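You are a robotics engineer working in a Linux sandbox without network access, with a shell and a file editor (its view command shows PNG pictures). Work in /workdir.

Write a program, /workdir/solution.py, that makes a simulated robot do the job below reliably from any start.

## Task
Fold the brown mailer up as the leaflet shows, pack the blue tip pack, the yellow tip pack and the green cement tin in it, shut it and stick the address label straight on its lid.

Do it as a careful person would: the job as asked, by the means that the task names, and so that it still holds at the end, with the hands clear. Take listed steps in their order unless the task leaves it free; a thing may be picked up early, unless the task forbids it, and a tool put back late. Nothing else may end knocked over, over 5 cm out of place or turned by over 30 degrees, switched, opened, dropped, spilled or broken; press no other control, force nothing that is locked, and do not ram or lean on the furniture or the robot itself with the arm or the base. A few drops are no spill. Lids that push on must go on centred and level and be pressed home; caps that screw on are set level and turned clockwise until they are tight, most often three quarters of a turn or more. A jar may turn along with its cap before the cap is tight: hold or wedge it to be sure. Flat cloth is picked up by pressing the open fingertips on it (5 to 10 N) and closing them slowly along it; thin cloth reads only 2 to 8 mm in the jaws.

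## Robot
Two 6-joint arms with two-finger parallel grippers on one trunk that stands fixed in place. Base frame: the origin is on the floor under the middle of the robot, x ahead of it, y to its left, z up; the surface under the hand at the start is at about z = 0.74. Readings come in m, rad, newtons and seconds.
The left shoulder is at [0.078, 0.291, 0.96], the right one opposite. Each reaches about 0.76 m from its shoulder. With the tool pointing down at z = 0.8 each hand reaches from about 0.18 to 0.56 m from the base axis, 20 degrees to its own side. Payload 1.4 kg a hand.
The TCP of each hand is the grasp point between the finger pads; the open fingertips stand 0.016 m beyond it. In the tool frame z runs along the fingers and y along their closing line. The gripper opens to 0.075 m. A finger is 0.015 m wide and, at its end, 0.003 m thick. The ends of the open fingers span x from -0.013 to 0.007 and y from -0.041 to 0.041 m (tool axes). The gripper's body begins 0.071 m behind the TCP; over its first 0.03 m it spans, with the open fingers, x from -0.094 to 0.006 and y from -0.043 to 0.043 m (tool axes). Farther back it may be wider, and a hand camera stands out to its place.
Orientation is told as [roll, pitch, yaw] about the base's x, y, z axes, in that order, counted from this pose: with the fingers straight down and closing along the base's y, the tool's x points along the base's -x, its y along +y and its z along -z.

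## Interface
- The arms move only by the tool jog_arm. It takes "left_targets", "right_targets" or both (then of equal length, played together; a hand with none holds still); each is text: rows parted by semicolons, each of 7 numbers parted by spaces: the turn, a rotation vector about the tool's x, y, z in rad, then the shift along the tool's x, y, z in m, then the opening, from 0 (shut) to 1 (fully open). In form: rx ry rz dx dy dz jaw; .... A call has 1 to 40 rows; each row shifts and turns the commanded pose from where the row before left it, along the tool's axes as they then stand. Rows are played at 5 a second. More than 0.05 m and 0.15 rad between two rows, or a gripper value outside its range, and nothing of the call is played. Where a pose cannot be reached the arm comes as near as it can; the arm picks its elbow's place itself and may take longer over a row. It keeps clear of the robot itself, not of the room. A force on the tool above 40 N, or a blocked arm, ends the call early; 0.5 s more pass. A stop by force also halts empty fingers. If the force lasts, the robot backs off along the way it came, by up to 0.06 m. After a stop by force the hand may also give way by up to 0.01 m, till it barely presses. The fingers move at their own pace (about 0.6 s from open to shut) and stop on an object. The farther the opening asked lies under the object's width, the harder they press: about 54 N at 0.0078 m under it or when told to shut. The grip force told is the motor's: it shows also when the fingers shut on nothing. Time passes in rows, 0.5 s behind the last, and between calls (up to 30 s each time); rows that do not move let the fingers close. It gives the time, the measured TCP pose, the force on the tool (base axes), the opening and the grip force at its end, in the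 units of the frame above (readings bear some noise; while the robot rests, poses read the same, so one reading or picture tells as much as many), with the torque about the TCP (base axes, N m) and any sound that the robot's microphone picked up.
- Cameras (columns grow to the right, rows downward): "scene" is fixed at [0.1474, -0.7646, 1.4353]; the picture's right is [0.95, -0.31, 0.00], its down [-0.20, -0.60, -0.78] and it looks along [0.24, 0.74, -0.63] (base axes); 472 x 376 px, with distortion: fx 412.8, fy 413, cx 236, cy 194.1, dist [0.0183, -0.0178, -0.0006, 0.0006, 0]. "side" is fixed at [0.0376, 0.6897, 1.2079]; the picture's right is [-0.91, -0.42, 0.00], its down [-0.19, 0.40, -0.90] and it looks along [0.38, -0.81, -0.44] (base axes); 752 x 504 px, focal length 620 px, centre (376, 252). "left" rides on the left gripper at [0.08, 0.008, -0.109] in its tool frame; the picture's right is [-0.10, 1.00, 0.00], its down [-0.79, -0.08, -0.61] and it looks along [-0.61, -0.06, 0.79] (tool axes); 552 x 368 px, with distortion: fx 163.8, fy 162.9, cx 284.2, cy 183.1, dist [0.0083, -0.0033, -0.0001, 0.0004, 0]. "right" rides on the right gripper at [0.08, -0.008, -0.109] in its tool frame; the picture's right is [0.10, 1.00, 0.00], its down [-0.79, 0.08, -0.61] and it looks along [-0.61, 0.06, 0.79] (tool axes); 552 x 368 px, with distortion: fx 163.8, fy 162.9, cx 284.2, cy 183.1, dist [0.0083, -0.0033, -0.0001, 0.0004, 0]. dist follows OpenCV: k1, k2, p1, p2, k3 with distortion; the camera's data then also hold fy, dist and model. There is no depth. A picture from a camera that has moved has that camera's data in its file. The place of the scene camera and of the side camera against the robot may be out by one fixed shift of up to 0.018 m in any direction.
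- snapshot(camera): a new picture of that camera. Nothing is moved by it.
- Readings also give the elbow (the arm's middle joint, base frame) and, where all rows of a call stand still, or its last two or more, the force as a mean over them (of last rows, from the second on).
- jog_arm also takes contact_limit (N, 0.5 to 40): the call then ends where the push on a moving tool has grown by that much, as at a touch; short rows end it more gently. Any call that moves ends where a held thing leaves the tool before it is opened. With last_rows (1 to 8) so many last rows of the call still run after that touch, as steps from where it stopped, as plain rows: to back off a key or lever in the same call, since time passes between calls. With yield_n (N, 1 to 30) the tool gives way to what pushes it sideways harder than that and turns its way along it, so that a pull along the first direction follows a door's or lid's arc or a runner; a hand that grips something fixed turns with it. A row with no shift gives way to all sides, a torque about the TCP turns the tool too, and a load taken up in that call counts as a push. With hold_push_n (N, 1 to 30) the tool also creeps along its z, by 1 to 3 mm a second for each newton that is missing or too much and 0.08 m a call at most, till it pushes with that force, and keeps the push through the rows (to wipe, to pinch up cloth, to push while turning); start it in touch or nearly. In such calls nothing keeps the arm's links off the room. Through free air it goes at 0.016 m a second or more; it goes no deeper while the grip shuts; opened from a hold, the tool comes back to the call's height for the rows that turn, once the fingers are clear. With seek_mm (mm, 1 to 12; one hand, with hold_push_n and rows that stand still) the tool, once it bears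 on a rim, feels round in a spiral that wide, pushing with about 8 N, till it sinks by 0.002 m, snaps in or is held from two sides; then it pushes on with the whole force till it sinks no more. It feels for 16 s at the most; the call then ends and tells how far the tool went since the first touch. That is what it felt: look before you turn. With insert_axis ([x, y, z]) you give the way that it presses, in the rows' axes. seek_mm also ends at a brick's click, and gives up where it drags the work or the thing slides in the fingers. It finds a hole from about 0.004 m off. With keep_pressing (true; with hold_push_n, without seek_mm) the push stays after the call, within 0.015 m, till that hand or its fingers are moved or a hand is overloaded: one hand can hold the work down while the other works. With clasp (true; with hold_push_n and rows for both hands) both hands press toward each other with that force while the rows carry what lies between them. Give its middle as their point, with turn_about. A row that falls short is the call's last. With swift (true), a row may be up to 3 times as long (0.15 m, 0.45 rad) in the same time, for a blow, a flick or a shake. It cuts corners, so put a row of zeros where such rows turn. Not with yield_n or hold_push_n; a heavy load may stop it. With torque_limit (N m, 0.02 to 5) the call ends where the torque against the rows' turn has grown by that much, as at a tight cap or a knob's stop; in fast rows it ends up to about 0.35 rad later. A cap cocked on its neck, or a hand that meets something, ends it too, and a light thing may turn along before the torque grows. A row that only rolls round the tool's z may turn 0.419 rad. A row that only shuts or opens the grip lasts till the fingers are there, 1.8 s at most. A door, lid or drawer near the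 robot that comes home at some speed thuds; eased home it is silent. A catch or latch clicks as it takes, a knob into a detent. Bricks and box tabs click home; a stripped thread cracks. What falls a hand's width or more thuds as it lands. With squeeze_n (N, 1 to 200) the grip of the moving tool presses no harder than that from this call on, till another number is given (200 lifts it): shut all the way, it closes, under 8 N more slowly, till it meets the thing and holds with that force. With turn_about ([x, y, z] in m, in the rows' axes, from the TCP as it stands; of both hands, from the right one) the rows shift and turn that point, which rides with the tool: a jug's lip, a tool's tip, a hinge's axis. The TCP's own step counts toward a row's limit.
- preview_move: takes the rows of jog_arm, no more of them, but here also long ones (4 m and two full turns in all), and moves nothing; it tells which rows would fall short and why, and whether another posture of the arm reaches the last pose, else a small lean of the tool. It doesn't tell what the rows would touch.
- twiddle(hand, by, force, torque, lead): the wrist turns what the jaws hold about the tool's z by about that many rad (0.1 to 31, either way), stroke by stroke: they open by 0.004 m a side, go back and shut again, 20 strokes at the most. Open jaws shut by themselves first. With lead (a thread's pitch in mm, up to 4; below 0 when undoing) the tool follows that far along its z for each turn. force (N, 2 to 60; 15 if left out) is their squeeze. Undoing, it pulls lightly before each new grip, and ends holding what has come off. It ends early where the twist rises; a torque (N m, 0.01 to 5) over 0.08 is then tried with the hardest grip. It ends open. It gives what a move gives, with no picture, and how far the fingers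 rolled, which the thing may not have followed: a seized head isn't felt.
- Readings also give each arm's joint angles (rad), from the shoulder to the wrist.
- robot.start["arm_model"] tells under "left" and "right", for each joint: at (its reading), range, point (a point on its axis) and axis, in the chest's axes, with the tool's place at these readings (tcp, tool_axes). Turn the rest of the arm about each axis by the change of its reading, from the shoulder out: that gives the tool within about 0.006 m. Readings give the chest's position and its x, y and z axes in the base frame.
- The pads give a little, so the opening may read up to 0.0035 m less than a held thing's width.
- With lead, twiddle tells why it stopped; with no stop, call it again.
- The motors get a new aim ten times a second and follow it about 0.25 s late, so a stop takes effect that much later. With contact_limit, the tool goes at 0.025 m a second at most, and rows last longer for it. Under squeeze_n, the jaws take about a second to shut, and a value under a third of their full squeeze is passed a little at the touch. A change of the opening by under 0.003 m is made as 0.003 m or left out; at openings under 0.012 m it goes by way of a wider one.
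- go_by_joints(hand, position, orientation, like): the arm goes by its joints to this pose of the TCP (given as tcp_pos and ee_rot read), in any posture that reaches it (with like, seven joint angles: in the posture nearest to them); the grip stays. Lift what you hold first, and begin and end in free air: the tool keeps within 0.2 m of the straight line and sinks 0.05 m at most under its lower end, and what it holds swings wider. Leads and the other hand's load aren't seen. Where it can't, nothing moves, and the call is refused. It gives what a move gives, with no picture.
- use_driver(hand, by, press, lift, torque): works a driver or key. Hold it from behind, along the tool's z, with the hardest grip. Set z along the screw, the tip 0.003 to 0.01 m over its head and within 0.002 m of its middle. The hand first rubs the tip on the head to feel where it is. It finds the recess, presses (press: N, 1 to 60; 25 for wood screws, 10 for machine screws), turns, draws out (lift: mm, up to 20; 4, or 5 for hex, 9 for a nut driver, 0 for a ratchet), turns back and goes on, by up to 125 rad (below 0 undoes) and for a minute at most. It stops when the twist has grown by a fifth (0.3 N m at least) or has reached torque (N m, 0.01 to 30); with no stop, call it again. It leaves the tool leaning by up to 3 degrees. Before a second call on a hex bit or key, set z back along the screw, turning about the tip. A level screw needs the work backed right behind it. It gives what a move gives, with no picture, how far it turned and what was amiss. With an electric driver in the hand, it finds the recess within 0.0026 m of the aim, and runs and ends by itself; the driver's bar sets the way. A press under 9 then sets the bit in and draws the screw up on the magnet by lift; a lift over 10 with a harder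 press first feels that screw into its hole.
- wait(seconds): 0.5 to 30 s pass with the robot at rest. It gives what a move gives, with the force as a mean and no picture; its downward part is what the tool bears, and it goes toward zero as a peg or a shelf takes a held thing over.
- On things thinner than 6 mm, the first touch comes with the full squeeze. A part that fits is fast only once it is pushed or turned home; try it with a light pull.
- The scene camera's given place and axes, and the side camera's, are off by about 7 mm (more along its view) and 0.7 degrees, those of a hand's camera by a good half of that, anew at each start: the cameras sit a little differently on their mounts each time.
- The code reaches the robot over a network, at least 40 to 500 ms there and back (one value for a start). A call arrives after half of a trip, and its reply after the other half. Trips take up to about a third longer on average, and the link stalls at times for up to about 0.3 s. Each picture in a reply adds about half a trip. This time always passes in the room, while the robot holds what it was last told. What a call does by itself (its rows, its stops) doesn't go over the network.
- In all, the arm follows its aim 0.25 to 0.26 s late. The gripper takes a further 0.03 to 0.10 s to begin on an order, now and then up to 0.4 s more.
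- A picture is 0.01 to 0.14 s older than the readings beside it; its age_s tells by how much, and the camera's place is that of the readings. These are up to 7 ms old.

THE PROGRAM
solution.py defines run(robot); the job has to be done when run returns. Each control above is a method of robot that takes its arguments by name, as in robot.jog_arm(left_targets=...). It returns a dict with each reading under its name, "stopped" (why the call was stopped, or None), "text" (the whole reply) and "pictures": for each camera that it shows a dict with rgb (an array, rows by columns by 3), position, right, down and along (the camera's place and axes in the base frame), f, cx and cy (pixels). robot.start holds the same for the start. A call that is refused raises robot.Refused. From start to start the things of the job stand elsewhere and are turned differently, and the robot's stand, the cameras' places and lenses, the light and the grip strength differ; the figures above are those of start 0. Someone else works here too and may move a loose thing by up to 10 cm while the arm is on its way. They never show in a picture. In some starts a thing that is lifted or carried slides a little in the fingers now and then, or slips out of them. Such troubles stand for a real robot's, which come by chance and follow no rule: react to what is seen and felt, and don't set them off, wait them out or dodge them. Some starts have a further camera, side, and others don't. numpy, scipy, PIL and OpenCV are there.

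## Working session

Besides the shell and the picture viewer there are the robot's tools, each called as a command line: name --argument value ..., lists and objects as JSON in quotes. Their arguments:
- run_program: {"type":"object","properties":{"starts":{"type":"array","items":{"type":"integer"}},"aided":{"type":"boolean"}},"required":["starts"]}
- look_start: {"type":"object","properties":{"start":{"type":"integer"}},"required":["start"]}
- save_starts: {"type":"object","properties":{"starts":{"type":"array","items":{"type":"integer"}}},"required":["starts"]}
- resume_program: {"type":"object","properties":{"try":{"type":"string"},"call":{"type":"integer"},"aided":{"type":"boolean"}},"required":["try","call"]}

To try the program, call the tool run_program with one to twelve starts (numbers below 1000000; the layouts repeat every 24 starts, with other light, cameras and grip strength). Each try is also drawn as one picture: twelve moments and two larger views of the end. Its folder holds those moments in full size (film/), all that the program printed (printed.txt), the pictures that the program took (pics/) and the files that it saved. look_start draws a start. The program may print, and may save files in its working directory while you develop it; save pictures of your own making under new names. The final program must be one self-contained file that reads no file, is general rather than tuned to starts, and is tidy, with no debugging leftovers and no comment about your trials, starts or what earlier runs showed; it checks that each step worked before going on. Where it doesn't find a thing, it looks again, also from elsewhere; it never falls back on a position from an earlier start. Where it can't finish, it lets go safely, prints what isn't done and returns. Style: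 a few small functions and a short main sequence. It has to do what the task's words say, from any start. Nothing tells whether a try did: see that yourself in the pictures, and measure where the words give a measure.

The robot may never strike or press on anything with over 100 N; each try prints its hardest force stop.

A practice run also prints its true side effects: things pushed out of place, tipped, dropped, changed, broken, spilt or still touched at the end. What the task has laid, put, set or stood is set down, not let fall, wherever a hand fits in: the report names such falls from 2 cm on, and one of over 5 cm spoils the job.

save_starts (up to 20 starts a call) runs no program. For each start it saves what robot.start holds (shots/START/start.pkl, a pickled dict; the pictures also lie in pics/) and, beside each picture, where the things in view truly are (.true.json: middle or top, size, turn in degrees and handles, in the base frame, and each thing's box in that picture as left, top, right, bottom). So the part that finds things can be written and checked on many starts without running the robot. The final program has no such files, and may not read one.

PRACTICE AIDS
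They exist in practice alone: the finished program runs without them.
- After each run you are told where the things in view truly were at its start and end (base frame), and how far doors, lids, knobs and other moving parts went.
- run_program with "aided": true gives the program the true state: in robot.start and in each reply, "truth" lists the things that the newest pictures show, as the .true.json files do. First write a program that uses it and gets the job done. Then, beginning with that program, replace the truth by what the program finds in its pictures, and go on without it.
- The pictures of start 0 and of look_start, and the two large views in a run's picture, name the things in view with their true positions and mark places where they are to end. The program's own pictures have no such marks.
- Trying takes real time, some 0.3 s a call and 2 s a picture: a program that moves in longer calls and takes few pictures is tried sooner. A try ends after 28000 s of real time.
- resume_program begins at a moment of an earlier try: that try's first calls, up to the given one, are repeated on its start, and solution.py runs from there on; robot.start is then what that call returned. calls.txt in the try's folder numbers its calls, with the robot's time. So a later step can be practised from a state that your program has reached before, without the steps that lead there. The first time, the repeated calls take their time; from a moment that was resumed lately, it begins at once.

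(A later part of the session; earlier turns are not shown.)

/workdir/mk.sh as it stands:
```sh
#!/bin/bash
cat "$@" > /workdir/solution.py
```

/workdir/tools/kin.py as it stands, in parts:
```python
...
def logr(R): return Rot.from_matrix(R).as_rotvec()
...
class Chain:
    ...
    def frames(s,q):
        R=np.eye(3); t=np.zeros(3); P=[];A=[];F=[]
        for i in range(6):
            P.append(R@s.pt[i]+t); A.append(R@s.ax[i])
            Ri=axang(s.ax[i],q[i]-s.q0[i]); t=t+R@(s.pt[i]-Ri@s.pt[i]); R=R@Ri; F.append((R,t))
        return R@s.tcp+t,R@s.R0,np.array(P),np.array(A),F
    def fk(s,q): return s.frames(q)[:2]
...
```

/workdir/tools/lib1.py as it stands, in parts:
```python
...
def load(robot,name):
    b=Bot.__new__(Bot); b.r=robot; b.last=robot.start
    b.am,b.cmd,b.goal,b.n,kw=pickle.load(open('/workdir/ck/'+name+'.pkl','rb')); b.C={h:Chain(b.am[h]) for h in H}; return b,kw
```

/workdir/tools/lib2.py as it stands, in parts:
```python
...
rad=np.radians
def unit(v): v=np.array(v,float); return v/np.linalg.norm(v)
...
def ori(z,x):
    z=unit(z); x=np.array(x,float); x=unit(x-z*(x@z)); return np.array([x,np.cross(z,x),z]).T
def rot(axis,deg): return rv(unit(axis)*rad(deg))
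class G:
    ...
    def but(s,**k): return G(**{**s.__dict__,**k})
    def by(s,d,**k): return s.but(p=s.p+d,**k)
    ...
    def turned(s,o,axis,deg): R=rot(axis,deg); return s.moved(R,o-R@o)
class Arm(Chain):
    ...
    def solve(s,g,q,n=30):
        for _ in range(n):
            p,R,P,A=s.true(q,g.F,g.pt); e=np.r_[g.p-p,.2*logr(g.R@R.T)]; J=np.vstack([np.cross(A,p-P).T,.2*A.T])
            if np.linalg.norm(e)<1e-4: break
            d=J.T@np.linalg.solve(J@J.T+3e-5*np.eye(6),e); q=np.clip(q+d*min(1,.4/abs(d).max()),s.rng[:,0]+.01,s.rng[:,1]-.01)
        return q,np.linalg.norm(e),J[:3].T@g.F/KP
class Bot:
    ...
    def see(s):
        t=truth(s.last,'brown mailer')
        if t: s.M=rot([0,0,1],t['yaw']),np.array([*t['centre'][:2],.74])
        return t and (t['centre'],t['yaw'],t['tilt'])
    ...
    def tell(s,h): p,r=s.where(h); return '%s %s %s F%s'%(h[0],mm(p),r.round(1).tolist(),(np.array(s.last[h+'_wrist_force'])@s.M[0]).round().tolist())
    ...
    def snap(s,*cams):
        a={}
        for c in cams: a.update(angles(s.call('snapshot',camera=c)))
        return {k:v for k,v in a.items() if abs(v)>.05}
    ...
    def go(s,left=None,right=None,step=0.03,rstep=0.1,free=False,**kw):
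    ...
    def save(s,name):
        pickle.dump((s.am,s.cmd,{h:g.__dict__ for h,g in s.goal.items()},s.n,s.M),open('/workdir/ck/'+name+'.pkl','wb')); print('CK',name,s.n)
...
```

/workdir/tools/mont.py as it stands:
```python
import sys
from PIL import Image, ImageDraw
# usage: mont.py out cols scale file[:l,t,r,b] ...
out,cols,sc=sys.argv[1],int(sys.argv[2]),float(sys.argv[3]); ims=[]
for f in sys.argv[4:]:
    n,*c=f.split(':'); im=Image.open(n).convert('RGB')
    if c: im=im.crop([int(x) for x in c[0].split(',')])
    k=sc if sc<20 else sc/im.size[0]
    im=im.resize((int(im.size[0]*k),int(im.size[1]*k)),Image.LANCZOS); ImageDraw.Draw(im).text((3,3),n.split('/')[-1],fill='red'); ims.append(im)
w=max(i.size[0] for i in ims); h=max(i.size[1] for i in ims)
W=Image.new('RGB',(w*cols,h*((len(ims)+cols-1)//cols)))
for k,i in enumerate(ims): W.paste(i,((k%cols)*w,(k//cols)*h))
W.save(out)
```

run_program --starts '[11]' --aided true

```text
start 11: the program crashed; ended at 46 s after 38 calls; force stops 0; side effects: parcel front is still touched; parcel left side is still touched; picture: runs/018_start11/film.png
truly, at the start (base frame, m): brown mailer middle [0.421, -0.001, 0.741], turned -98.0 degrees; blue tip pack middle [0.369, 0.274, 0.749], turned -116.0 degrees; brown mailer inside top [0.425, -0.001, 0.743], turned -98.0 degrees; yellow tip pack middle [0.551, 0.285, 0.749], turned 166.0 degrees; green cement tin middle [0.632, 0.184, 0.748], turned 66.0 degrees; address label middle [0.54, -0.367, 0.815], turned -99.0 degrees; brown mailer right front ear middle [0.313, -0.107, 0.741], turned to -0.0 degrees (shut 90.0, open 0.0); brown mailer right outer wall middle [0.402, -0.135, 0.741], turned to -0.0 degrees (shut 90.0, open 0.0);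 brown mailer right wall top middle [0.396, -0.174, 0.741], turned to 0.0 degrees (shut 90.0, open 0.0); brown mailer right inner wall middle [0.391, -0.213, 0.741], turned to 0.0 degrees (shut 90.0, open 0.0); brown mailer front wall middle [0.329, 0.012, 0.741], turned to -0.0 degrees (shut 90.0, open 0.0); brown mailer right back ear middle [0.495, -0.133, 0.741], turned to 0.0 degrees (shut 90.0, open 0.0); brown mailer back wall middle [0.513, -0.014, 0.741], turned to -0.0 degrees (shut 90.0, open 0.0); brown mailer left front ear middle [0.347, 0.131, 0.741], turned to -0.0 degrees (shut 90.0, open 0.0); brown mailer right lid wing middle [0.587, -0.139, 0.741], turned to 0.0 degrees (shut 90.0, open 0.0); brown mailer left outer wall middle [0.439, 0.133, 0.741], turned to -0.0 degrees (shut 90.0, open 0.0)
truly, at the end (base frame, m): brown mailer middle [0.541, 0.034, 0.742], turned -57.0 degrees; blue tip pack middle [0.368, 0.274, 0.749], turned -117.0 degrees; brown mailer inside top [0.545, 0.036, 0.743], turned -57.0 degrees; yellow tip pack middle [0.549, 0.286, 0.749], turned 167.0 degrees; green cement tin middle [0.624, 0.299, 0.749], turned 86.0 degrees; address label middle [0.54, -0.367, 0.815], turned -99.0 degrees; brown mailer left outer wall middle [0.468, 0.147, 0.741], turned to 0.1 degrees (shut 90.0, open 0.0); brown mailer left wall top middle [0.446, 0.181, 0.741], turned to 0.2 degrees (shut 90.0, open 0.0); brown mailer front wall middle [0.463, -0.016, 0.743], turned to 1.5 degrees (shut 90.0, open 0.0); brown mailer right front ear middle [0.53, -0.117, 0.743], turned to -0.0 degrees (shut 90.0, open 0.0); brown mailer left inner wall middle [0.425, 0.214, 0.742], turned to 0.0 degrees (shut 90.0, open 0.0); brown mailer left front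 ear middle [0.399, 0.085, 0.743], turned to 0.5 degrees (shut 90.0, open 0.0); brown mailer left back ear middle [0.553, 0.185, 0.742], turned to 0.7 degrees (shut 90.0, open 0.0); brown mailer right outer wall middle [0.615, -0.079, 0.742], turned to -0.1 degrees (shut 90.0, open 0.0); brown mailer right wall top middle [0.636, -0.113, 0.742], turned to 0.0 degrees (shut 90.0, open 0.0); brown mailer back wall middle [0.62, 0.085, 0.742], turned to -0.0 degrees (shut 90.0, open 0.0)
truly, parts that move: brown mailer right front ear turns from 90 (shut) to 0 (open) degrees: -0 at the start, -0 to -0 on the way, -0 at the end; brown mailer right outer wall turns from 90 (shut) to 0 (open) degrees: -0 at the start, -0.1 to 0.1 on the way, -0.1 at the end; brown mailer right wall top turns from 90 (shut) to 0 (open) degrees: 0 at the start, 0 to 0 on the way, 0 at the end; brown mailer right inner wall turns from 90 (shut) to 0 (open) degrees: 0 at the start, 0 to 0 on the way, 0 at the end; brown mailer front wall turns from 90 (shut) to 0 (open) degrees: -0 at the start, -0 to 2.2 on the way, 1.5 at the end; brown mailer right back ear turns from 90 (shut) to 0 (open) degrees: 0 at the start, 0 to 0 on the way, 0 at the end; brown mailer back wall turns from 90 (shut) to 0 (open) degrees: -0 at the start, -0 to -0 on the way, -0 at the end; brown mailer left front ear turns from 90 (shut) to 0 (open) degrees: -0 at the start, -0 to 0.5 on the way, 0.5 at the end
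l [-134.3, 1.4, 6.0] [0.2, 0.3, -0.1] F[0.0, 1.0, 18.0]
CK h 3
6 6 r [49.9, -134.3, -0.1] [-0.0, 0.3, -0.1] F[-0.0, 0.0, 5.0] | r [60.6, -100.8, 0.0] [5.6, -2.1, -0.1] F[0.0, -1.0, 1.0] | r [43.2, -87.9, 18.3] [8.0, 2.5, 1.1] F[3.0, -3.0, 0.0] {'lwt': 0.2, 'fw': 0.8, 'lfe': 0.1}
   rest {'lwt': 0.2, 'fw': 0.8, 'lfe': 0.1} ([0.445, 0.0, 0.742], -90.0, 0)
6 12 r [49.7, -135.3, -0.6] [-0.1, 0.2, 0.2] F[1.0, -1.0, 4.0] | r [30.5, -31.5, 18.1] [20.1, 4.2, -1.6] F[0.0, -1.0, -0.0] | r [36.1, -42.6, 12.3] [17.3, 4.5, 2.3] F[6.0, -10.0, 1.0] {'lwt': 0.2, 'fw': 0.7, 'lbe': 0.7, 'lfe': 0.5}
   rest {'lwt': 0.2, 'fw': 0.7, 'lbe': 0.7, 'lfe': 0.5, 'llw': 0.7} ([0.495, 0.01, 0.741], -75.0, 0)
6 3 r [49.0, -134.5, -0.2] [0.0, 0.3, 0.0] F[-3.0, 3.0, 4.0] | r [53.5, -122.7, 0.2] [1.5, -0.5, 0.2] F[2.0, -7.0, 2.0] | r [48.1, -104.3, 22.5] [4.8, 0.9, 1.1] F[4.0, -14.0, 1.0] {'lwt': 0.2, 'fw': 0.6, 'lbe': 0.7, 'lfe': 0.5, 'row': 0.1}
   rest {'lwt': 0.2, 'fw': 0.6, 'lbe': 0.7, 'lfe': 0.5, 'row': 0.1} ([0.5, 0.011, 0.741], -73.0, 0)
12 6 r [50.5, -135.4, -0.5] [-0.2, 0.1, 0.1] F[1.0, -5.0, 6.0] | r [60.8, -104.9, 3.9] [5.3, -1.8, -0.4] F[3.0, -7.0, 0.0] | r [45.7, -81.0, 22.5] [9.4, 1.5, 1.6] F[3.0, -11.0, 0.0] {'lwt': 0.2, 'fw': 0.8, 'lbe': 0.7, 'lfe': 0.5}
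   rest {'lwt': 0.2, 'fw': 0.8, 'lbe': 0.7, 'lfe': 0.5, 'llw': 0.7} ([0.519, 0.02, 0.742], -66.0, 0)
Traceback (most recent call last):
  File "solution.py", line 148, in run
    g=g.but(F=[0,push,0]); b.go(right=[g.turned(o,-U,ang*(i+1)/n) for i in range(n)],rstep=1)
                           ~~~~^^^^^^^^^^^^^^^^^^^^^^^^^^^^^^^^^^^^^^^^^^^^^^^^^^^^^^^^^^^^^^
  File "solution.py", line 117, in go
    paths={h:s.path(h,w if type(w)==list else [w],step,rstep,free) for h,w in (('left',left),('right',right)) if w}
             ~~~~~~^^^^^^^^^^^^^^^^^^^^^^^^^^^^^^^^^^^^^^^^^^^^^^^
  File "solution.py", line 99, in path
    q1,e,d=C.solve(w.but(p=g.p+(w.p-g.p)*k,R=g.R@rv(r*k),F=g.F+(w.F-g.F)*k),q); assert e<3e-3,('IK',h,w.p,q1)
                                                                                       ^^^^^^
AssertionError: ('IK', 'right', array([ 0.4258, -0.0762,  0.7701]), array([ 0.6054,  1.5225,  0.1656,  1.5259,  1.4691, -1.4228]))
```

```bash
cd /workdir; cat >> tools/lib2.py <<'E'
def natural(b,h,p,tilt,spin=0,az=0):
    "tool axes (box frame) tilted away from the arm's own axis"
    R,t=b.M; d=(R@np.array(p)+t-b.C[h].pt[0])*[1,1,0]; d=rot(Z,az)@unit(d)@R; z=d*np.sin(rad(tilt))-Z*np.cos(rad(tilt))
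    return ori(z,-d)@rot(Z,spin)
HEEL=np.array([.006,0,.016])
E
cat > exp/e11.py <<'E'
def run(robot):
    b=Bot(robot,11)
    p=[.03,.07,.003]; hold=G(p,natural(b,'left',p,35),.07,pt=HEEL); W=.075; pt=lambda R:np.array([0,-W/2*np.sign(R[1,1]),.016])
    R0=ori(-Z,U); lift=G([.04,-.134,0],rot(U,6)@R0,W,pt=pt(R0))
    b.go(hold.by([0,0,.08]),lift.by([0,0,.08]),free=True)
    b.go(hold); b.go(hold.but(F=[0,0,-20])); print(b.tell('left')); b.save('h')
    o=np.array([0,-.0563,.0015])
    for lean,push,ang,n in((6,3,15,3),(6,6,15,3),(12,3,15,3),(4,3,15,1),(4,1.5,15,3)):
        g=lift.but(R=rot(U,lean)@R0)
        b.go(right=[g.by([0,0,.01])]); b.go(right=[g,g.but(F=[0,0,-2])],step=.004)
        g=g.by([0,.004,0],F=[0,push+1.5,-2]); b.go(right=[g,g]); s2=b.tell('right')
        g=g.but(F=[0,push,0]); b.go(right=[g.turned(o,-U,ang*(i+1)/n) for i in range(n)],rstep=1)
        a=b.snap('side'); print(lean,push,s2,'|',b.tell('right'),a)
        b.go(right=b.g('right').by([0,-.02,.01],F=[0,0,0])); print('   rest',b.snap('side'),b.see())
        b.go(right=lift.by([0,-.005,.03]))
E
./mk.sh tools/kin.py tools/lib2.py exp/e11.py
```

```text
(no output)
```

run_program --starts '[11]' --aided true

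```text
start 11: the program ran to its end; ended at 5 s after 1 calls; force stops 0; side effects: none; picture: runs/019_start11/film.png
truly, at the start (base frame, m): brown mailer middle [0.421, -0.001, 0.741], turned -98.0 degrees; blue tip pack middle [0.369, 0.274, 0.749], turned -116.0 degrees; brown mailer inside top [0.425, -0.001, 0.743], turned -98.0 degrees; yellow tip pack middle [0.551, 0.285, 0.749], turned 166.0 degrees; green cement tin middle [0.632, 0.184, 0.748], turned 66.0 degrees; address label middle [0.54, -0.367, 0.815], turned -99.0 degrees; brown mailer right front ear middle [0.313, -0.107, 0.741], turned to -0.0 degrees (shut 90.0, open 0.0); brown mailer right outer wall middle [0.402, -0.135, 0.741], turned to -0.0 degrees (shut 90.0, open 0.0); brown mailer right wall top middle [0.396, -0.174, 0.741], turned to 0.0 degrees (shut 90.0, open 0.0); brown mailer right inner wall middle [0.391, -0.213, 0.741], turned to 0.0 degrees (shut 90.0, open 0.0); brown mailer front wall middle [0.329, 0.012, 0.741], turned to -0.0 degrees (shut 90.0, open 0.0); brown mailer right back ear middle [0.495, -0.133, 0.741], turned to 0.0 degrees (shut 90.0, open 0.0); brown mailer back wall middle [0.513, -0.014, 0.741], turned to -0.0 degrees (shut 90.0, open 0.0); brown mailer left front ear middle [0.347, 0.131, 0.741], turned to -0.0 degrees (shut 90.0, open 0.0); brown mailer right lid wing middle [0.587, -0.139, 0.741], turned to 0.0 degrees (shut 90.0, open 0.0); brown mailer left outer wall middle [0.439, 0.133, 0.741], turned to -0.0 degrees (shut 90.0, open 0.0)
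truly, at the end (base frame, m): brown mailer middle [0.421, -0.001, 0.741], turned -98.0 degrees; blue tip pack middle [0.369, 0.274, 0.749], turned -116.0 degrees; brown mailer inside top [0.425, -0.001, 0.743], turned -98.0 degrees; yellow tip pack middle [0.551, 0.285, 0.749], turned 166.0 degrees; green cement tin middle [0.632, 0.184, 0.748], turned 66.0 degrees; address label middle [0.54, -0.367, 0.815], turned -99.0 degrees; brown mailer front wall middle [0.329, 0.012, 0.741], turned to -0.0 degrees (shut 90.0, open 0.0); brown mailer back wall middle [0.513, -0.014, 0.741], turned to -0.0 degrees (shut 90.0, open 0.0); brown mailer right front ear middle [0.313, -0.107, 0.741], turned to -0.0 degrees (shut 90.0, open 0.0); brown mailer left back ear middle [0.528, 0.105, 0.741], turned to 0.0 degrees (shut 90.0, open 0.0); brown mailer lid middle [0.603, -0.026, 0.741], turned to -0.0 degrees (shut 90.0, open 0.0); brown mailer left lid wing middle [0.619, 0.087, 0.741], turned to 0.0 degrees (shut 90.0, open 0.0); brown mailer left outer wall middle [0.439, 0.133, 0.741], turned to -0.0 degrees (shut 90.0, open 0.0); brown mailer right outer wall middle [0.402, -0.135, 0.741], turned to -0.0 degrees (shut 90.0, open 0.0); brown mailer left front ear middle [0.347, 0.131, 0.741], turned to -0.0 degrees (shut 90.0, open 0.0); brown mailer right back ear middle [0.495, -0.133, 0.741], turned to 0.0 degrees (shut 90.0, open 0.0)
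truly, parts that move: brown mailer right front ear turns from 90 (shut) to 0 (open) degrees: -0 at the start, -0 to -0 on the way, -0 at the end; brown mailer right outer wall turns from 90 (shut) to 0 (open) degrees: -0 at the start, -0 to -0 on the way, -0 at the end; brown mailer right wall top turns from 90 (shut) to 0 (open) degrees: 0 at the start, 0 to 0 on the way, 0 at the end; brown mailer right inner wall turns from 90 (shut) to 0 (open) degrees: 0 at the start, 0 to 0 on the way, 0 at the end; brown mailer front wall turns from 90 (shut) to 0 (open) degrees: -0 at the start, -0 to -0 on the way, -0 at the end; brown mailer right back ear turns from 90 (shut) to 0 (open) degrees: 0 at the start, 0 to 0 on the way, 0 at the end; brown mailer back wall turns from 90 (shut) to 0 (open) degrees: -0 at the start, -0 to -0 on the way, -0 at the end; brown mailer left front ear turns from 90 (shut) to 0 (open) degrees: -0 at the start, -0 to -0 on the way, -0 at the end
NOTE left hand out of reach, approached as far as the arm can: row 22 (row 22: the arm would meet the other arm; short by 0.006 m and 0.017 rad)
```

```bash
cd /workdir; cat > tools/body.py <<'E'
def line(a,b,r,n): return [(*p,r) for p in np.linspace(a,b,n)]
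def hand_balls(w):
    B=[]
    for sg in(1,-1):
        y=lambda t:sg*(w/2+t)
        B+=[(0,y(.002),.011,.005),(-.006,y(.003),0,.009),(-.004,y(.005),-.018,.010),(-.024,y(.005),-.018,.010)]+line((-.008,y(.009),-.038),(-.052,y(.009),-.040),.013,3)+line((-.009,y(.015),-.058),(-.08,y(.015),-.058),.015,4)
    for y in(-.03,0,.03): B+=line((-.012,y,-.078),(-.076,y,-.078),.018,3)
    B+=line((-.044,0,-.105),(-.044,0,-.15),.03,3)+line((0,0,-.125),(.055,0,-.125),.01,4)+[(.085,0,-.117,.02)]
    return np.array(B)
def balls(C,q,w):
    p,R,P,A,_=C.frames(q); B=hand_balls(w); B=np.c_[B[:,:3]@R.T+p,B[:,3]]
    j5=P[4]+A[4]*((P[5]-P[4])@A[4]); up=np.cross(A[2],unit(P[3]-P[2])); up*=np.sign(up@(P[2]-P[1]))
    return np.vstack([B,line(j5-A[4]*.02,j5+A[4]*.02,.034,2),line(P[3]-A[3]*.015,P[3]+A[3]*.015,.034,2),line(P[2]+up*.06,P[3],.035,7),line(P[1],P[2],.045,6)])
def gap(a,b): return np.linalg.norm(a[:,None,:3]-b[None,:,:3],axis=2)-a[:,None,3]-b[None,:,3]
E
cat > exp/e12.py <<'E'
import re
def run(robot):
    b=Bot(robot,11); b.M=np.eye(3),np.zeros(3); rng=np.random.default_rng(0); D=[]; L=b.C['left']; shown=0
    def rand(h,p):
        g=G(p,natural(b,h,p,rng.uniform(-15,45),rng.uniform(-115,115),rng.uniform(-70,70)),rng.choice([0,0,.075,.03]))
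        q,e,_=b.C[h].solve(g,np.array([.7*(1 if h=='left' else 1),.6,1.3,1,1.57,0]),40); B=balls(b.C[h],q,g.jaw)
        return (g,q) if e<1e-3 and (B[:,2]-B[:,3]).min()>.765 and (B[:36,0]-B[:36,3]).min()>.19 and q[2]>.5 else None
    p=[.3,.42,.93]; b.go(left=G(p,natural(b,'left',p,15)),free=True); q0=b.q('left'); k=0
    while k<30:
        t=rand('right',rng.uniform([.28,-.1,.82],[.45,.08,.88]))
        if not t: continue
        b.go(right=t[0],free=True); k+=1; qr=b.q('right'); BR=balls(b.C['right'],qr,t[0].jaw); n=0
        while n<16:
            u=rand('left',t[0].p+rng.normal(0,[.06,.06,.03]))
            if not u: continue
            g,q1=u; ts=np.linspace(0,1,60); d=np.array([gap(balls(L,q0+(q1-q0)*s,g.jaw),BR).min() for s in ts]) if gap(balls(L,q1,g.jaw),BR).min()<-.005 else None
            if d is None: continue
            t0=ts[np.argmax(d<.055)-1]; t1=ts[np.argmax(d<-.005)]
            if t1<.7: continue
            Q=[q0+(q1-q0)*s for s in np.r_[np.linspace(0,t0,9)[1:],np.linspace(t0,t1,33)[1:]]]; p0,R0=b.cmd['left']; rows=[]
            for q in Q:
                p,R=L.fk(q); rows.append(' '.join('%.5f'%x for x in np.r_[logr(R0.T@R),R0.T@(p-p0),g.jaw/.075])); p0,R0=p,R
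            r=robot.preview_move(left_targets=';'.join(rows)); n+=1
            D.append((Q,g.jaw,qr,t[0].jaw,r['text']))
    pickle.dump((b.am,D),open('probe.pkl','wb')); print(D[0][4][:300])
E
./mk.sh tools/kin.py tools/lib2.py tools/body.py exp/e12.py
```

```text
(no output)
```

run_program --starts '[11]' --aided true

```text
start 11: the program ran to its end; ended at 195 s after 511 calls; force stops 0; side effects: none; picture: runs/020_start11/film.png
truly, at the start (base frame, m): brown mailer middle [0.421, -0.001, 0.741], turned -98.0 degrees; blue tip pack middle [0.369, 0.274, 0.749], turned -116.0 degrees; brown mailer inside top [0.425, -0.001, 0.743], turned -98.0 degrees; yellow tip pack middle [0.551, 0.285, 0.749], turned 166.0 degrees; green cement tin middle [0.632, 0.184, 0.748], turned 66.0 degrees; address label middle [0.54, -0.367, 0.815], turned -99.0 degrees; brown mailer right front ear middle [0.313, -0.107, 0.741], turned to -0.0 degrees (shut 90.0, open 0.0); brown mailer right outer wall middle [0.402, -0.135, 0.741], turned to -0.0 degrees (shut 90.0, open 0.0); brown mailer right wall top middle [0.396, -0.174, 0.741], turned to 0.0 degrees (shut 90.0, open 0.0); brown mailer right inner wall middle [0.391, -0.213, 0.741], turned to 0.0 degrees (shut 90.0, open 0.0); brown mailer front wall middle [0.329, 0.012, 0.741], turned to -0.0 degrees (shut 90.0, open 0.0); brown mailer right back ear middle [0.495, -0.133, 0.741], turned to 0.0 degrees (shut 90.0, open 0.0); brown mailer back wall middle [0.513, -0.014, 0.741], turned to -0.0 degrees (shut 90.0, open 0.0); brown mailer left front ear middle [0.347, 0.131, 0.741], turned to -0.0 degrees (shut 90.0, open 0.0); brown mailer right lid wing middle [0.587, -0.139, 0.741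], turned to 0.0 degrees (shut 90.0, open 0.0); brown mailer left outer wall middle [0.439, 0.133, 0.741], turned to -0.0 degrees (shut 90.0, open 0.0)
truly, at the end (base frame, m): brown mailer middle [0.421, -0.001, 0.741], turned -98.0 degrees; blue tip pack middle [0.369, 0.274, 0.749], turned -116.0 degrees; brown mailer inside top [0.425, -0.001, 0.743], turned -98.0 degrees; yellow tip pack middle [0.551, 0.285, 0.749], turned 166.0 degrees; green cement tin middle [0.632, 0.184, 0.748], turned 66.0 degrees; address label middle [0.54, -0.367, 0.815], turned -99.0 degrees; brown mailer front wall middle [0.329, 0.012, 0.741], turned to -0.0 degrees (shut 90.0, open 0.0); brown mailer back wall middle [0.513, -0.014, 0.741], turned to -0.0 degrees (shut 90.0, open 0.0); brown mailer left front ear middle [0.347, 0.131, 0.741], turned to -0.0 degrees (shut 90.0, open 0.0); brown mailer right front ear middle [0.313, -0.107, 0.741], turned to -0.0 degrees (shut 90.0, open 0.0); brown mailer left outer wall middle [0.439, 0.133, 0.741], turned to -0.0 degrees (shut 90.0, open 0.0); brown mailer right outer wall middle [0.402, -0.135, 0.741], turned to -0.0 degrees (shut 90.0, open 0.0); brown mailer left back ear middle [0.528, 0.105, 0.741], turned to 0.0 degrees (shut 90.0, open 0.0); brown mailer right back ear middle [0.495, -0.133, 0.741], turned to 0.0 degrees (shut 90.0, open 0.0); brown mailer left wall top middle [0.445, 0.172, 0.741], turned to 0.0 degrees (shut 90.0, open 0.0); brown mailer right wall top middle [0.396, -0.174, 0.741], turned to 0.0 degrees (shut 90.0, open 0.0)
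truly, parts that move: brown mailer right front ear turns from 90 (shut) to 0 (open) degrees: -0 at the start, -0 to -0 on the way, -0 at the end; brown mailer right outer wall turns from 90 (shut) to 0 (open) degrees: -0 at the start, -0 to -0 on the way, -0 at the end; brown mailer right wall top turns from 90 (shut) to 0 (open) degrees: 0 at the start, 0 to 0 on the way, 0 at the end; brown mailer right inner wall turns from 90 (shut) to 0 (open) degrees: 0 at the start, 0 to 0 on the way, 0 at the end; brown mailer front wall turns from 90 (shut) to 0 (open) degrees: -0 at the start, -0 to -0 on the way, -0 at the end; brown mailer right back ear turns from 90 (shut) to 0 (open) degrees: 0 at the start, 0 to 0 on the way, 0 at the end; brown mailer back wall turns from 90 (shut) to 0 (open) degrees: -0 at the start, -0 to -0 on the way, -0 at the end; brown mailer left front ear turns from 90 (shut) to 0 (open) degrees: -0 at the start, -0 to -0 on the way, -0 at the end
left hand would fall short: row 28, 29, 30, 31, 32, 33, 34, 35, 36, 37, 38, 39, 40 (row 28: the arm would meet the other arm; short by 0.005 m and 0.017 rad; no clear posture reaches the last pose from here; it does with the tool turned by [-0.122, -0.227, 0.035] rad about the base axes)
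```

```bash
cd /workdir/tools; cat > pr.py <<'E'
from kin import *
import pickle,re,collections
def unit(v): return v/np.linalg.norm(v)
exec(open('body.py').read())
am,D=pickle.load(open('../runs/020_start11/probe.pkl','rb')); L,Rr=Chain(am['left']),Chain(am['right'])
lab=(['tip']*2+['fing']*5+['fbase']*4)*2+['body']*9+['motor']*3+['stalk']*4+['cam']+['j5']*2+['j4']*2+['fore']*7+['upper']*6
S=[];why=collections.Counter()
for Q,w,qr,wr,t in D:
    m=re.search(r'\(row (\d+): ([^;]*); short by ([\d.]+) m',t)
    why[m.group(2) if m else t[:60]]+=1
    if m and 'other arm' in m.group(2):
        k=int(m.group(1))-1; st=np.linalg.norm(L.fk(Q[k])[0]-L.fk(Q[k-1])[0]); f=float(m.group(3))/st
        S.append((Q[k]+(Q[k-1]-Q[k])*f,w,qr,wr,k,f))
if __name__=='__main__':
  print(why); print(np.percentile([s[4] for s in S],[0,10,50,90,100]),np.percentile([s[5] for s in S],[0,10,50,90,100]))
  T=collections.defaultdict(list)
  for q,w,qr,wr,k,f in S:
    g=gap(balls(L,q,w),balls(Rr,qr,wr)); i,j=np.unravel_index(g.argmin(),g.shape); T[tuple(sorted((lab[i],lab[j])))].append(g.min()*1e3)
  for k,v in sorted(T.items()):
    if len(v)>3: print(k,len(v),np.percentile(v,[0,25,50,75,100]).round())
E
python3 pr.py
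```

```text
Counter({'every row is in reach': 292, 'the arm would meet the other arm': 188})
[10.  16.7 28.  36.  39. ] [0.48296825 0.95480889 1.53826549 2.12988641 2.5782166 ]
('body', 'body') 37 [-6.  4. 14. 20. 47.]
('body', 'cam') 6 [ 6.  9. 10. 13. 36.]
('body', 'fbase') 53 [-8. -0. 11. 21. 46.]
('body', 'fing') 11 [-9.  2.  5. 16. 31.]
('body', 'j5') 31 [ 0. 30. 39. 44. 47.]
('cam', 'j5') 15 [-2. 18. 26. 28. 44.]
('fbase', 'fbase') 8 [-5. -1.  3.  8. 19.]
('fbase', 'fing') 4 [-1.  3.  5.  7. 11.]
('fbase', 'j5') 7 [ 4. 18. 23. 31. 41.]
('fbase', 'tip') 4 [ 3.  4.  6. 13. 24.]
```

```bash
cd /workdir/tools; cat > pr2.py <<'E'
from pr import *
np.set_printoptions(precision=4,suppress=True,linewidth=200)
from scipy.optimize import least_squares
T=collections.Counter(); Fr=[]
for Q,w,qr,wr,t in D:
    if t.startswith('every'):
        g=gap(balls(L,Q[-1],w),balls(Rr,qr,wr)); i,j=np.unravel_index(g.argmin(),g.shape); T[tuple(sorted((lab[i],lab[j])))]+=1; Fr.append((Q[-1],w,qr,wr))
print(T.most_common(20))
def pre(X):
    o=[]
    for C,qi,wi in((L,0,1),(Rr,2,3)):
        f=[C.frames(x[qi]) for x in X]; o.append([np.array([a[i] for a in f]) for i in range(4)]+[np.array([x[wi] for x in X])])
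    return o
def segd(a,b,c,d):
    u,v,w=b-a,d-c,a-c; A,B,Cc,Dd,E=[(x*y).sum(-1) for x,y in((u,u),(u,v),(v,v),(u,w),(v,w))]
    s=np.clip((B*E-Cc*Dd)/(A*Cc-B*B+1e-14),0,1); t=np.clip((B*s+E)/(Cc+1e-14),0,1); s=np.clip((B*t-Dd)/(A+1e-14),0,1)
    return np.linalg.norm(w+s[...,None]*u-t[...,None]*v,axis=-1)
def dist(x,o):
    c=[]
    for p,R,P,A,w in o:
        k=x.reshape(-1,7); c.append((p[:,None]+np.einsum('nij,kj->nki',R,k[:,:3]),p[:,None]+np.einsum('nij,kj->nki',R,k[:,3:6])))
    r=x.reshape(-1,7)[:,6]
    return (segd(c[0][0][:,:,None],c[0][1][:,:,None],c[1][0][:,None],c[1][1][:,None])-r[:,None]-r).reshape(len(p),-1).min(1)
ob,of=pre(S),pre(Fr)
f=lambda x:np.r_[dist(x,ob),np.minimum(dist(x,of),0)]
for x0 in([-.044,0,-.17,0,0,-.02,.04],[-.044,0,-.17,-.044,0,-.06,.05,-.02,0,-.05,0,0,0,.02],[-.044,0,-.17,-.044,0,-.06,.05,-.02,0,-.05,0,0,0,.02,-.044,-.03,-.07,-.044,.03,-.07,.04]):
    r=least_squares(f,np.array(x0),loss='soft_l1',f_scale=.002); e=f(r.x); print(r.x.reshape(-1,7),np.percentile(e[:len(S)],[0,10,50,90,100])*1e3,(e[len(S):]<-.002).sum())
E
python3 pr2.py
```

```text
[(('body', 'fbase'), 81), (('fbase', 'fing'), 34), (('fbase', 'fbase'), 33), (('body', 'body'), 29), (('body', 'cam'), 26), (('body', 'fing'), 19), (('cam', 'j5'), 11), (('cam', 'motor'), 10), (('cam', 'fbase'), 8), (('cam', 'stalk'), 7), (('fing', 'tip'), 6), (('fbase', 'tip'), 5), (('j5', 'j5'), 4), (('tip', 'tip'), 4), (('fing', 'fing'), 4), (('j4', 'j5'), 3), (('cam', 'cam'), 2), (('body', 'j5'), 2), (('body', 'stalk'), 2), (('cam', 'fing'), 1)]
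[[-0.0506  0.0076 -0.1889 -0.0429 -0.0009 -0.1264  0.0616]] [-22.7447  -7.2922   4.7837  34.6096 123.7772] 72
[[-0.0389  0.0024 -0.1876 -0.0503  0.0032 -0.1463  0.0616]
 [-0.7498 -0.432   0.2997  0.0676 -0.0205 -0.0653  0.0021]] [-35.8746  -8.3845   4.133   21.2746  69.1881] 67
[[-0.0112  0.042  -0.1977 -0.0794 -0.0502 -0.2105  0.0182]
 [-0.0144  0.1272 -0.1853  0.0844 -0.1104 -0.1091  0.0027]
 [-0.1094 -0.1015 -0.1176 -0.0757  0.1082 -0.1649  0.0055]] [-20.6612  -6.5781   2.992   20.4471  78.7447] 58
```

```bash
cd /workdir; python3 - <<'E'
s=open('exp/e12.py').read()
s=s.replace("rng.normal(0,[.06,.06,.03])","rng.normal(0,[.05,.05,.035])").replace("ts=np.linspace(0,1,60)","ts=np.linspace(0,1,40)").replace("d<-.005)]","d<-.02)]").replace(".min()<-.005 else",".min()<-.02 else").replace("while k<30","while k<60").replace("n<16","n<20").replace("if t1<.7","if t1<.75").replace("print(D[0][4][:300])","")
open('exp/e12.py','w').write(s)
E
./mk.sh tools/kin.py tools/lib2.py tools/body.py exp/e12.py
```

```text
(no output)
```

run_program --starts '[11]' --aided true

```text
start 11: the program ran to its end; ended at 465 s after 1261 calls; force stops 0; side effects: none; picture: runs/021_start11/film.png
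truly, at the start (base frame, m): brown mailer middle [0.421, -0.001, 0.741], turned -98.0 degrees; blue tip pack middle [0.369, 0.274, 0.749], turned -116.0 degrees; brown mailer inside top [0.425, -0.001, 0.743], turned -98.0 degrees; yellow tip pack middle [0.551, 0.285, 0.749], turned 166.0 degrees; green cement tin middle [0.632, 0.184, 0.748], turned 66.0 degrees; address label middle [0.54, -0.367, 0.815], turned -99.0 degrees; brown mailer right front ear middle [0.313, -0.107, 0.741], turned to -0.0 degrees (shut 90.0, open 0.0); brown mailer right outer wall middle [0.402, -0.135, 0.741], turned to -0.0 degrees (shut 90.0, open 0.0); brown mailer right wall top middle [0.396, -0.174, 0.741], turned to 0.0 degrees (shut 90.0, open 0.0); brown mailer right inner wall middle [0.391, -0.213, 0.741], turned to 0.0 degrees (shut 90.0, open 0.0); brown mailer front wall middle [0.329, 0.012, 0.741], turned to -0.0 degrees (shut 90.0, open 0.0); brown mailer right back ear middle [0.495, -0.133, 0.741], turned to 0.0 degrees (shut 90.0, open 0.0); brown mailer back wall middle [0.513, -0.014, 0.741], turned to -0.0 degrees (shut 90.0, open 0.0); brown mailer left front ear middle [0.347, 0.131, 0.741], turned to -0.0 degrees (shut 90.0, open 0.0); brown mailer right lid wing middle [0.587, -0.139, 0.741], turned to 0.0 degrees (shut 90.0, open 0.0); brown mailer left outer wall middle [0.439, 0.133, 0.741], turned to -0.0 degrees (shut 90.0, open 0.0)
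truly, at the end (base frame, m): brown mailer middle [0.421, -0.001, 0.741], turned -98.0 degrees; blue tip pack middle [0.369, 0.274, 0.749], turned -116.0 degrees; brown mailer inside top [0.425, -0.001, 0.743], turned -98.0 degrees; yellow tip pack middle [0.551, 0.285, 0.749], turned 166.0 degrees; green cement tin middle [0.632, 0.184, 0.748], turned 66.0 degrees; address label middle [0.54, -0.367, 0.815], turned -99.0 degrees; brown mailer back wall middle [0.513, -0.014, 0.741], turned to -0.0 degrees (shut 90.0, open 0.0); brown mailer right outer wall middle [0.402, -0.135, 0.741], turned to -0.0 degrees (shut 90.0, open 0.0); brown mailer right back ear middle [0.495, -0.133, 0.741], turned to 0.0 degrees (shut 90.0, open 0.0); brown mailer front wall middle [0.329, 0.012, 0.741], turned to -0.0 degrees (shut 90.0, open 0.0); brown mailer right wall top middle [0.396, -0.174, 0.741], turned to 0.0 degrees (shut 90.0, open 0.0); brown mailer right front ear middle [0.313, -0.107, 0.741], turned to -0.0 degrees (shut 90.0, open 0.0); brown mailer lid middle [0.603, -0.026, 0.741], turned to -0.0 degrees (shut 90.0, open 0.0); brown mailer left back ear middle [0.528, 0.105, 0.741], turned to 0.0 degrees (shut 90.0, open 0.0); brown mailer left outer wall middle [0.439, 0.133, 0.741], turned to -0.0 degrees (shut 90.0, open 0.0); brown mailer right lid wing middle [0.587, -0.139, 0.741], turned to 0.0 degrees (shut 90.0, open 0.0)
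truly, parts that move: brown mailer right front ear turns from 90 (shut) to 0 (open) degrees: -0 at the start, -0 to -0 on the way, -0 at the end; brown mailer right outer wall turns from 90 (shut) to 0 (open) degrees: -0 at the start, -0 to -0 on the way, -0 at the end; brown mailer right wall top turns from 90 (shut) to 0 (open) degrees: 0 at the start, 0 to 0 on the way, 0 at the end; brown mailer right inner wall turns from 90 (shut) to 0 (open) degrees: 0 at the start, 0 to 0 on the way, 0 at the end; brown mailer front wall turns from 90 (shut) to 0 (open) degrees: -0 at the start, -0 to -0 on the way, -0 at the end; brown mailer right back ear turns from 90 (shut) to 0 (open) degrees: 0 at the start, 0 to 0 on the way, 0 at the end; brown mailer back wall turns from 90 (shut) to 0 (open) degrees: -0 at the start, -0 to -0 on the way, -0 at the end; brown mailer left front ear turns from 90 (shut) to 0 (open) degrees: -0 at the start, -0 to -0 on the way, -0 at the end
```

```bash
cd /workdir/tools; sed -i 's/020_start11/021_start11/' pr.py; python3 pr.py
```

```text
Counter({'the arm would meet the other arm': 894, 'every row is in reach': 306})
[ 9. 18. 28. 37. 39.] [0.48105311 0.83559972 1.03534749 1.60430269 2.4866366 ]
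('body', 'body') 152 [-25. -11.   7.  20.  49.]
('body', 'cam') 38 [-23. -14.  -6.  10.  38.]
('body', 'fbase') 225 [-29. -13.   0.  10.  57.]
('body', 'fing') 63 [-22. -17.  -9.  11.  41.]
('body', 'j5') 79 [ 3. 26. 36. 41. 46.]
('body', 'stalk') 6 [-17. -14.  -3.   9.  15.]
('cam', 'cam') 16 [-11.  -7.   3.   7.  37.]
('cam', 'fbase') 7 [-13. -12. -10.   2.  11.]
('cam', 'j5') 51 [-20.   1.  12.  25.  42.]
('cam', 'motor') 29 [-27. -16. -12.  -1.  14.]
('cam', 'stalk') 20 [-20. -11.  -4.   1.  17.]
('fbase', 'fbase') 65 [-24. -16.  -7.   4.  34.]
('fbase', 'fing') 66 [-22. -16.  -8.   8.  31.]
('fbase', 'j5') 22 [-13.  16.  23.  28.  44.]
('fbase', 'motor') 9 [-23. -14. -12.  -7.  -2.]
('fbase', 'stalk') 5 [-19. -16. -11. -11.  -1.]
('fbase', 'tip') 13 [-17.  -4.   7.  19.  33.]
('j4', 'j5') 7 [16. 18. 20. 33. 37.]
('j5', 'j5') 5 [24. 41. 42. 46. 47.]
```

```bash
cd /workdir/tools; cat > pr2.py <<'E'
from pr import *
np.set_printoptions(precision=4,suppress=True,linewidth=200)
from scipy.optimize import least_squares
Fr=[(Q[-3],w,qr,wr) for Q,w,qr,wr,t in D if t.startswith('every')]
X=[s[:4] for s in S]+Fr; nb=len(S)
def frames(C,q):
    p,R,P,A,_=C.frames(q); j5=P[4]+A[4]*((P[5]-P[4])@A[4]); z=unit(j5-P[3]-A[4]*((j5-P[3])@A[4])); x=unit(P[3]-P[2])
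    return [(p,R),(j5,np.array([A[4],np.cross(-A[5],A[4]),-A[5]]).T),(j5,np.array([A[4],np.cross(z,A[4]),z]).T),(P[3],np.array([x,A[3],np.cross(x,A[3])]).T)]
O=[]
for C,i in((L,0),(Rr,2)):
    f=[frames(C,x[i]) for x in X]; O.append((np.array([[a[0] for a in g] for g in f]),np.array([[a[1] for a in g] for g in f])))
print(O[0][1][0,0].T@(O[0][0][0,1]-O[0][0][0,0]),O[0][1][0,2].T@(O[0][0][0,3]-O[0][0][0,2]))
def ev(x,lk,jac=False):
    x=x.reshape(-1,4); c=[p[:,lk]+np.einsum('nkij,kj->nki',R[:,lk],x[:,:3]) for p,R in O]
    d=c[0][:,:,None]-c[1][:,None]; n=np.linalg.norm(d,axis=-1); g=(n-x[:,3][:,None]-x[:,3]).reshape(len(X),-1); k=g.argmin(1); i,j=np.divmod(k,len(x)); a=np.arange(len(X)); r=g[a,k]
    act=(a<nb)|(r<0)
    if not jac: return r*act
    u=d[a,i,j]/n[a,i,j][:,None]; J=np.zeros((len(X),len(x),4)); lk=np.array(lk)
    J[a,i,:3]+=np.einsum('ni,nij->nj',u,O[0][1][a,lk[i]]); J[a,j,:3]-=np.einsum('ni,nij->nj',u,O[1][1][a,lk[j]]); J[a,i,3]-=1; J[a,j,3]-=1
    return J.reshape(len(X),-1)*act[:,None]
def fit(x,lk):
    r=least_squares(lambda y:ev(y,lk),x,lambda y:ev(y,lk,1),loss='soft_l1',f_scale=.002,max_nfev=40); return r.cost,r.x
rng=np.random.default_rng(0); lk=[1,0]; c,x=fit(np.array([0,0,0,.055,-.044,0,-.07,.04]),lk)
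for it in range(8):
    best=None
    for t in range(14):
        l=int(rng.choice([0,0,0,1,2,3])); n=np.r_[rng.uniform([-.08,-.04,-.15],[.08,.04,.01]),.02] if l==0 else np.r_[rng.normal(0,.04,3),.035]
        cc,xx=fit(np.r_[x,n],lk+[l])
        if best is None or cc<best[0]: best=cc,xx,l
    c,x=best[:2]; lk=lk+[best[2]]; e=ev(x,lk); print(len(lk),np.percentile(e[:nb],[0,5,50,95,100])*1e3,(e[nb:]<-.003).sum())
print(np.c_[lk,x.reshape(-1,4)])
E
time python3 pr2.py
```

```text
[-0.044  -0.     -0.1663] [ 0.0001  0.     -0.074 ]
3 [-41.3812 -14.1409   0.5584  20.9576  47.9578] 51
4 [-66.8097 -13.1639   0.4579  16.7204  38.4294] 60
5 [-54.6422 -10.2246   0.227   13.5397  32.3394] 44
6 [-53.4126  -9.434    0.2597  11.569   33.4733] 42
7 [-48.8265  -9.0687   0.1915  10.0824  35.7626] 43
8 [-50.6525  -9.3933   0.1774   9.4949  34.293 ] 41
9 [-48.792   -8.4772   0.3129   8.7253  27.7998] 40
10 [-49.6108  -8.3202   0.3223   8.559   28.3553] 42
[[ 1.     -0.0689 -0.0121 -0.0019  0.0336]
 [ 0.     -0.0581 -0.0034 -0.0898  0.0356]
 [ 0.      0.1377 -0.0366 -0.0866  0.0064]
 [ 2.      0.0685  0.0062  0.0178  0.0179]
 [ 3.     -0.0034  0.0085 -0.0073  0.0552]
 [ 0.     -0.0043 -0.0257 -0.0888  0.007 ]
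 [ 2.     -0.0032  0.0122 -0.0008  0.0179]
 [ 0.      0.096   0.0241 -0.0679 -0.0012]
 [ 2.      0.065   0.0081 -0.0203  0.0224]
 [ 0.     -0.03   -0.0103 -0.119   0.0126]]
real	0m22.902s
user	0m43.727s
sys	0m0.651s
```

```bash
cd /workdir/tools; cat > pr3.py <<'E'
exec(open('pr2.py').read().split('rng=np.random')[0])
# fixed visual model + extra spheres; one-sided cost on the boundary cases
base=np.array([gap(balls(L,q,w),balls(Rr,qr,wr)).min() for q,w,qr,wr in X]); BL=np.array([balls(L,q,w) for q,w,qr,wr in X]); BR=np.array([balls(Rr,qr,wr) for q,w,qr,wr in X])
def ev2(x,lk):
    x=x.reshape(-1,4); c=[np.concatenate([p[:,lk]+np.einsum('nkij,kj->nki',R[:,lk],x[:,:3]),np.broadcast_to(x[:,3:],(len(X),len(x),1))],2) for p,R in O]
    g=lambda a,b:(np.linalg.norm(a[:,:,None,:3]-b[:,None,:,:3],axis=-1)-a[:,:,None,3]-b[:,None,:,3]).reshape(len(X),-1).min(1)
    return np.minimum.reduce([base,g(c[0],BR),g(BL,c[1]),g(c[0],c[1])])
def cost(x,lk):
    e=ev2(x,lk); return np.r_[np.maximum(e[:nb]-.002,0)*3,(e-np.minimum(base,0))*(e<0)*.5]
x=np.array([-.069,0,0,.034,.066,0,0,.03,0,0,0,.05,-.058,0,-.09,.036]); lk=[1,2,3,0]
for add in (None,(1,[.05,0,.02,.03]),(0,[-.01,0,-.1,.025]),(1,[-.05,0,.03,.03])):
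    if add: x=np.r_[x,add[1]]; lk=lk+[add[0]]
    x=least_squares(cost,x,args=(lk,),loss='soft_l1',f_scale=.01,max_nfev=15).x; e=ev2(x,lk); print(np.percentile(e[:nb],[0,5,25,50,75,90,97,100])*1e3)
print(np.c_[lk,x.reshape(-1,4)])
E
time python3 pr3.py; python3 mont.py ../v/a.png 2 2 ../runs/021_start11/pics/000_side.png:150,0,700,300 ../runs/021_start11/pics/000_scene.png; ls ../runs/021_start11/film
```

```text
[-0.044  -0.     -0.1663] [ 0.0001  0.     -0.074 ]
[-49.7128 -20.7109 -13.2084  -6.9642  -2.5608   0.6049   3.2889  11.5036]
[-44.7168 -20.7189 -13.1882  -6.9675  -2.6629   0.535    3.4974  11.4233]
[-44.5526 -20.7109 -13.1837  -6.9329  -2.4141   0.7517   3.4643  11.3982]
[-39.3499 -20.6415 -13.3221  -7.087   -2.5769   0.7704   3.4626  12.1301]
[[ 1.     -0.0769 -0.0127 -0.0064  0.0237]
 [ 2.      0.0701  0.003   0.0222  0.0275]
 [ 3.      0.007   0.0014 -0.0177  0.0495]
 [ 0.     -0.094  -0.0056 -0.1137  0.0067]
 [ 1.      0.0052  0.0042  0.0501 -0.0096]
 [ 0.     -0.0119 -0.0005 -0.0985  0.0087]
 [ 1.     -0.0663 -0.0124  0.0261  0.0077]]
00_0s.png
01_29s.png
02_54s.png
03_88s.png
04_120s.png
05_143s.png
06_178s.png
07_209s.png
08_264s.png
09_327s.png
10_384s.png
11_465s.png
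real	0m43.711s
user	0m39.468s
sys	0m8.379s
```

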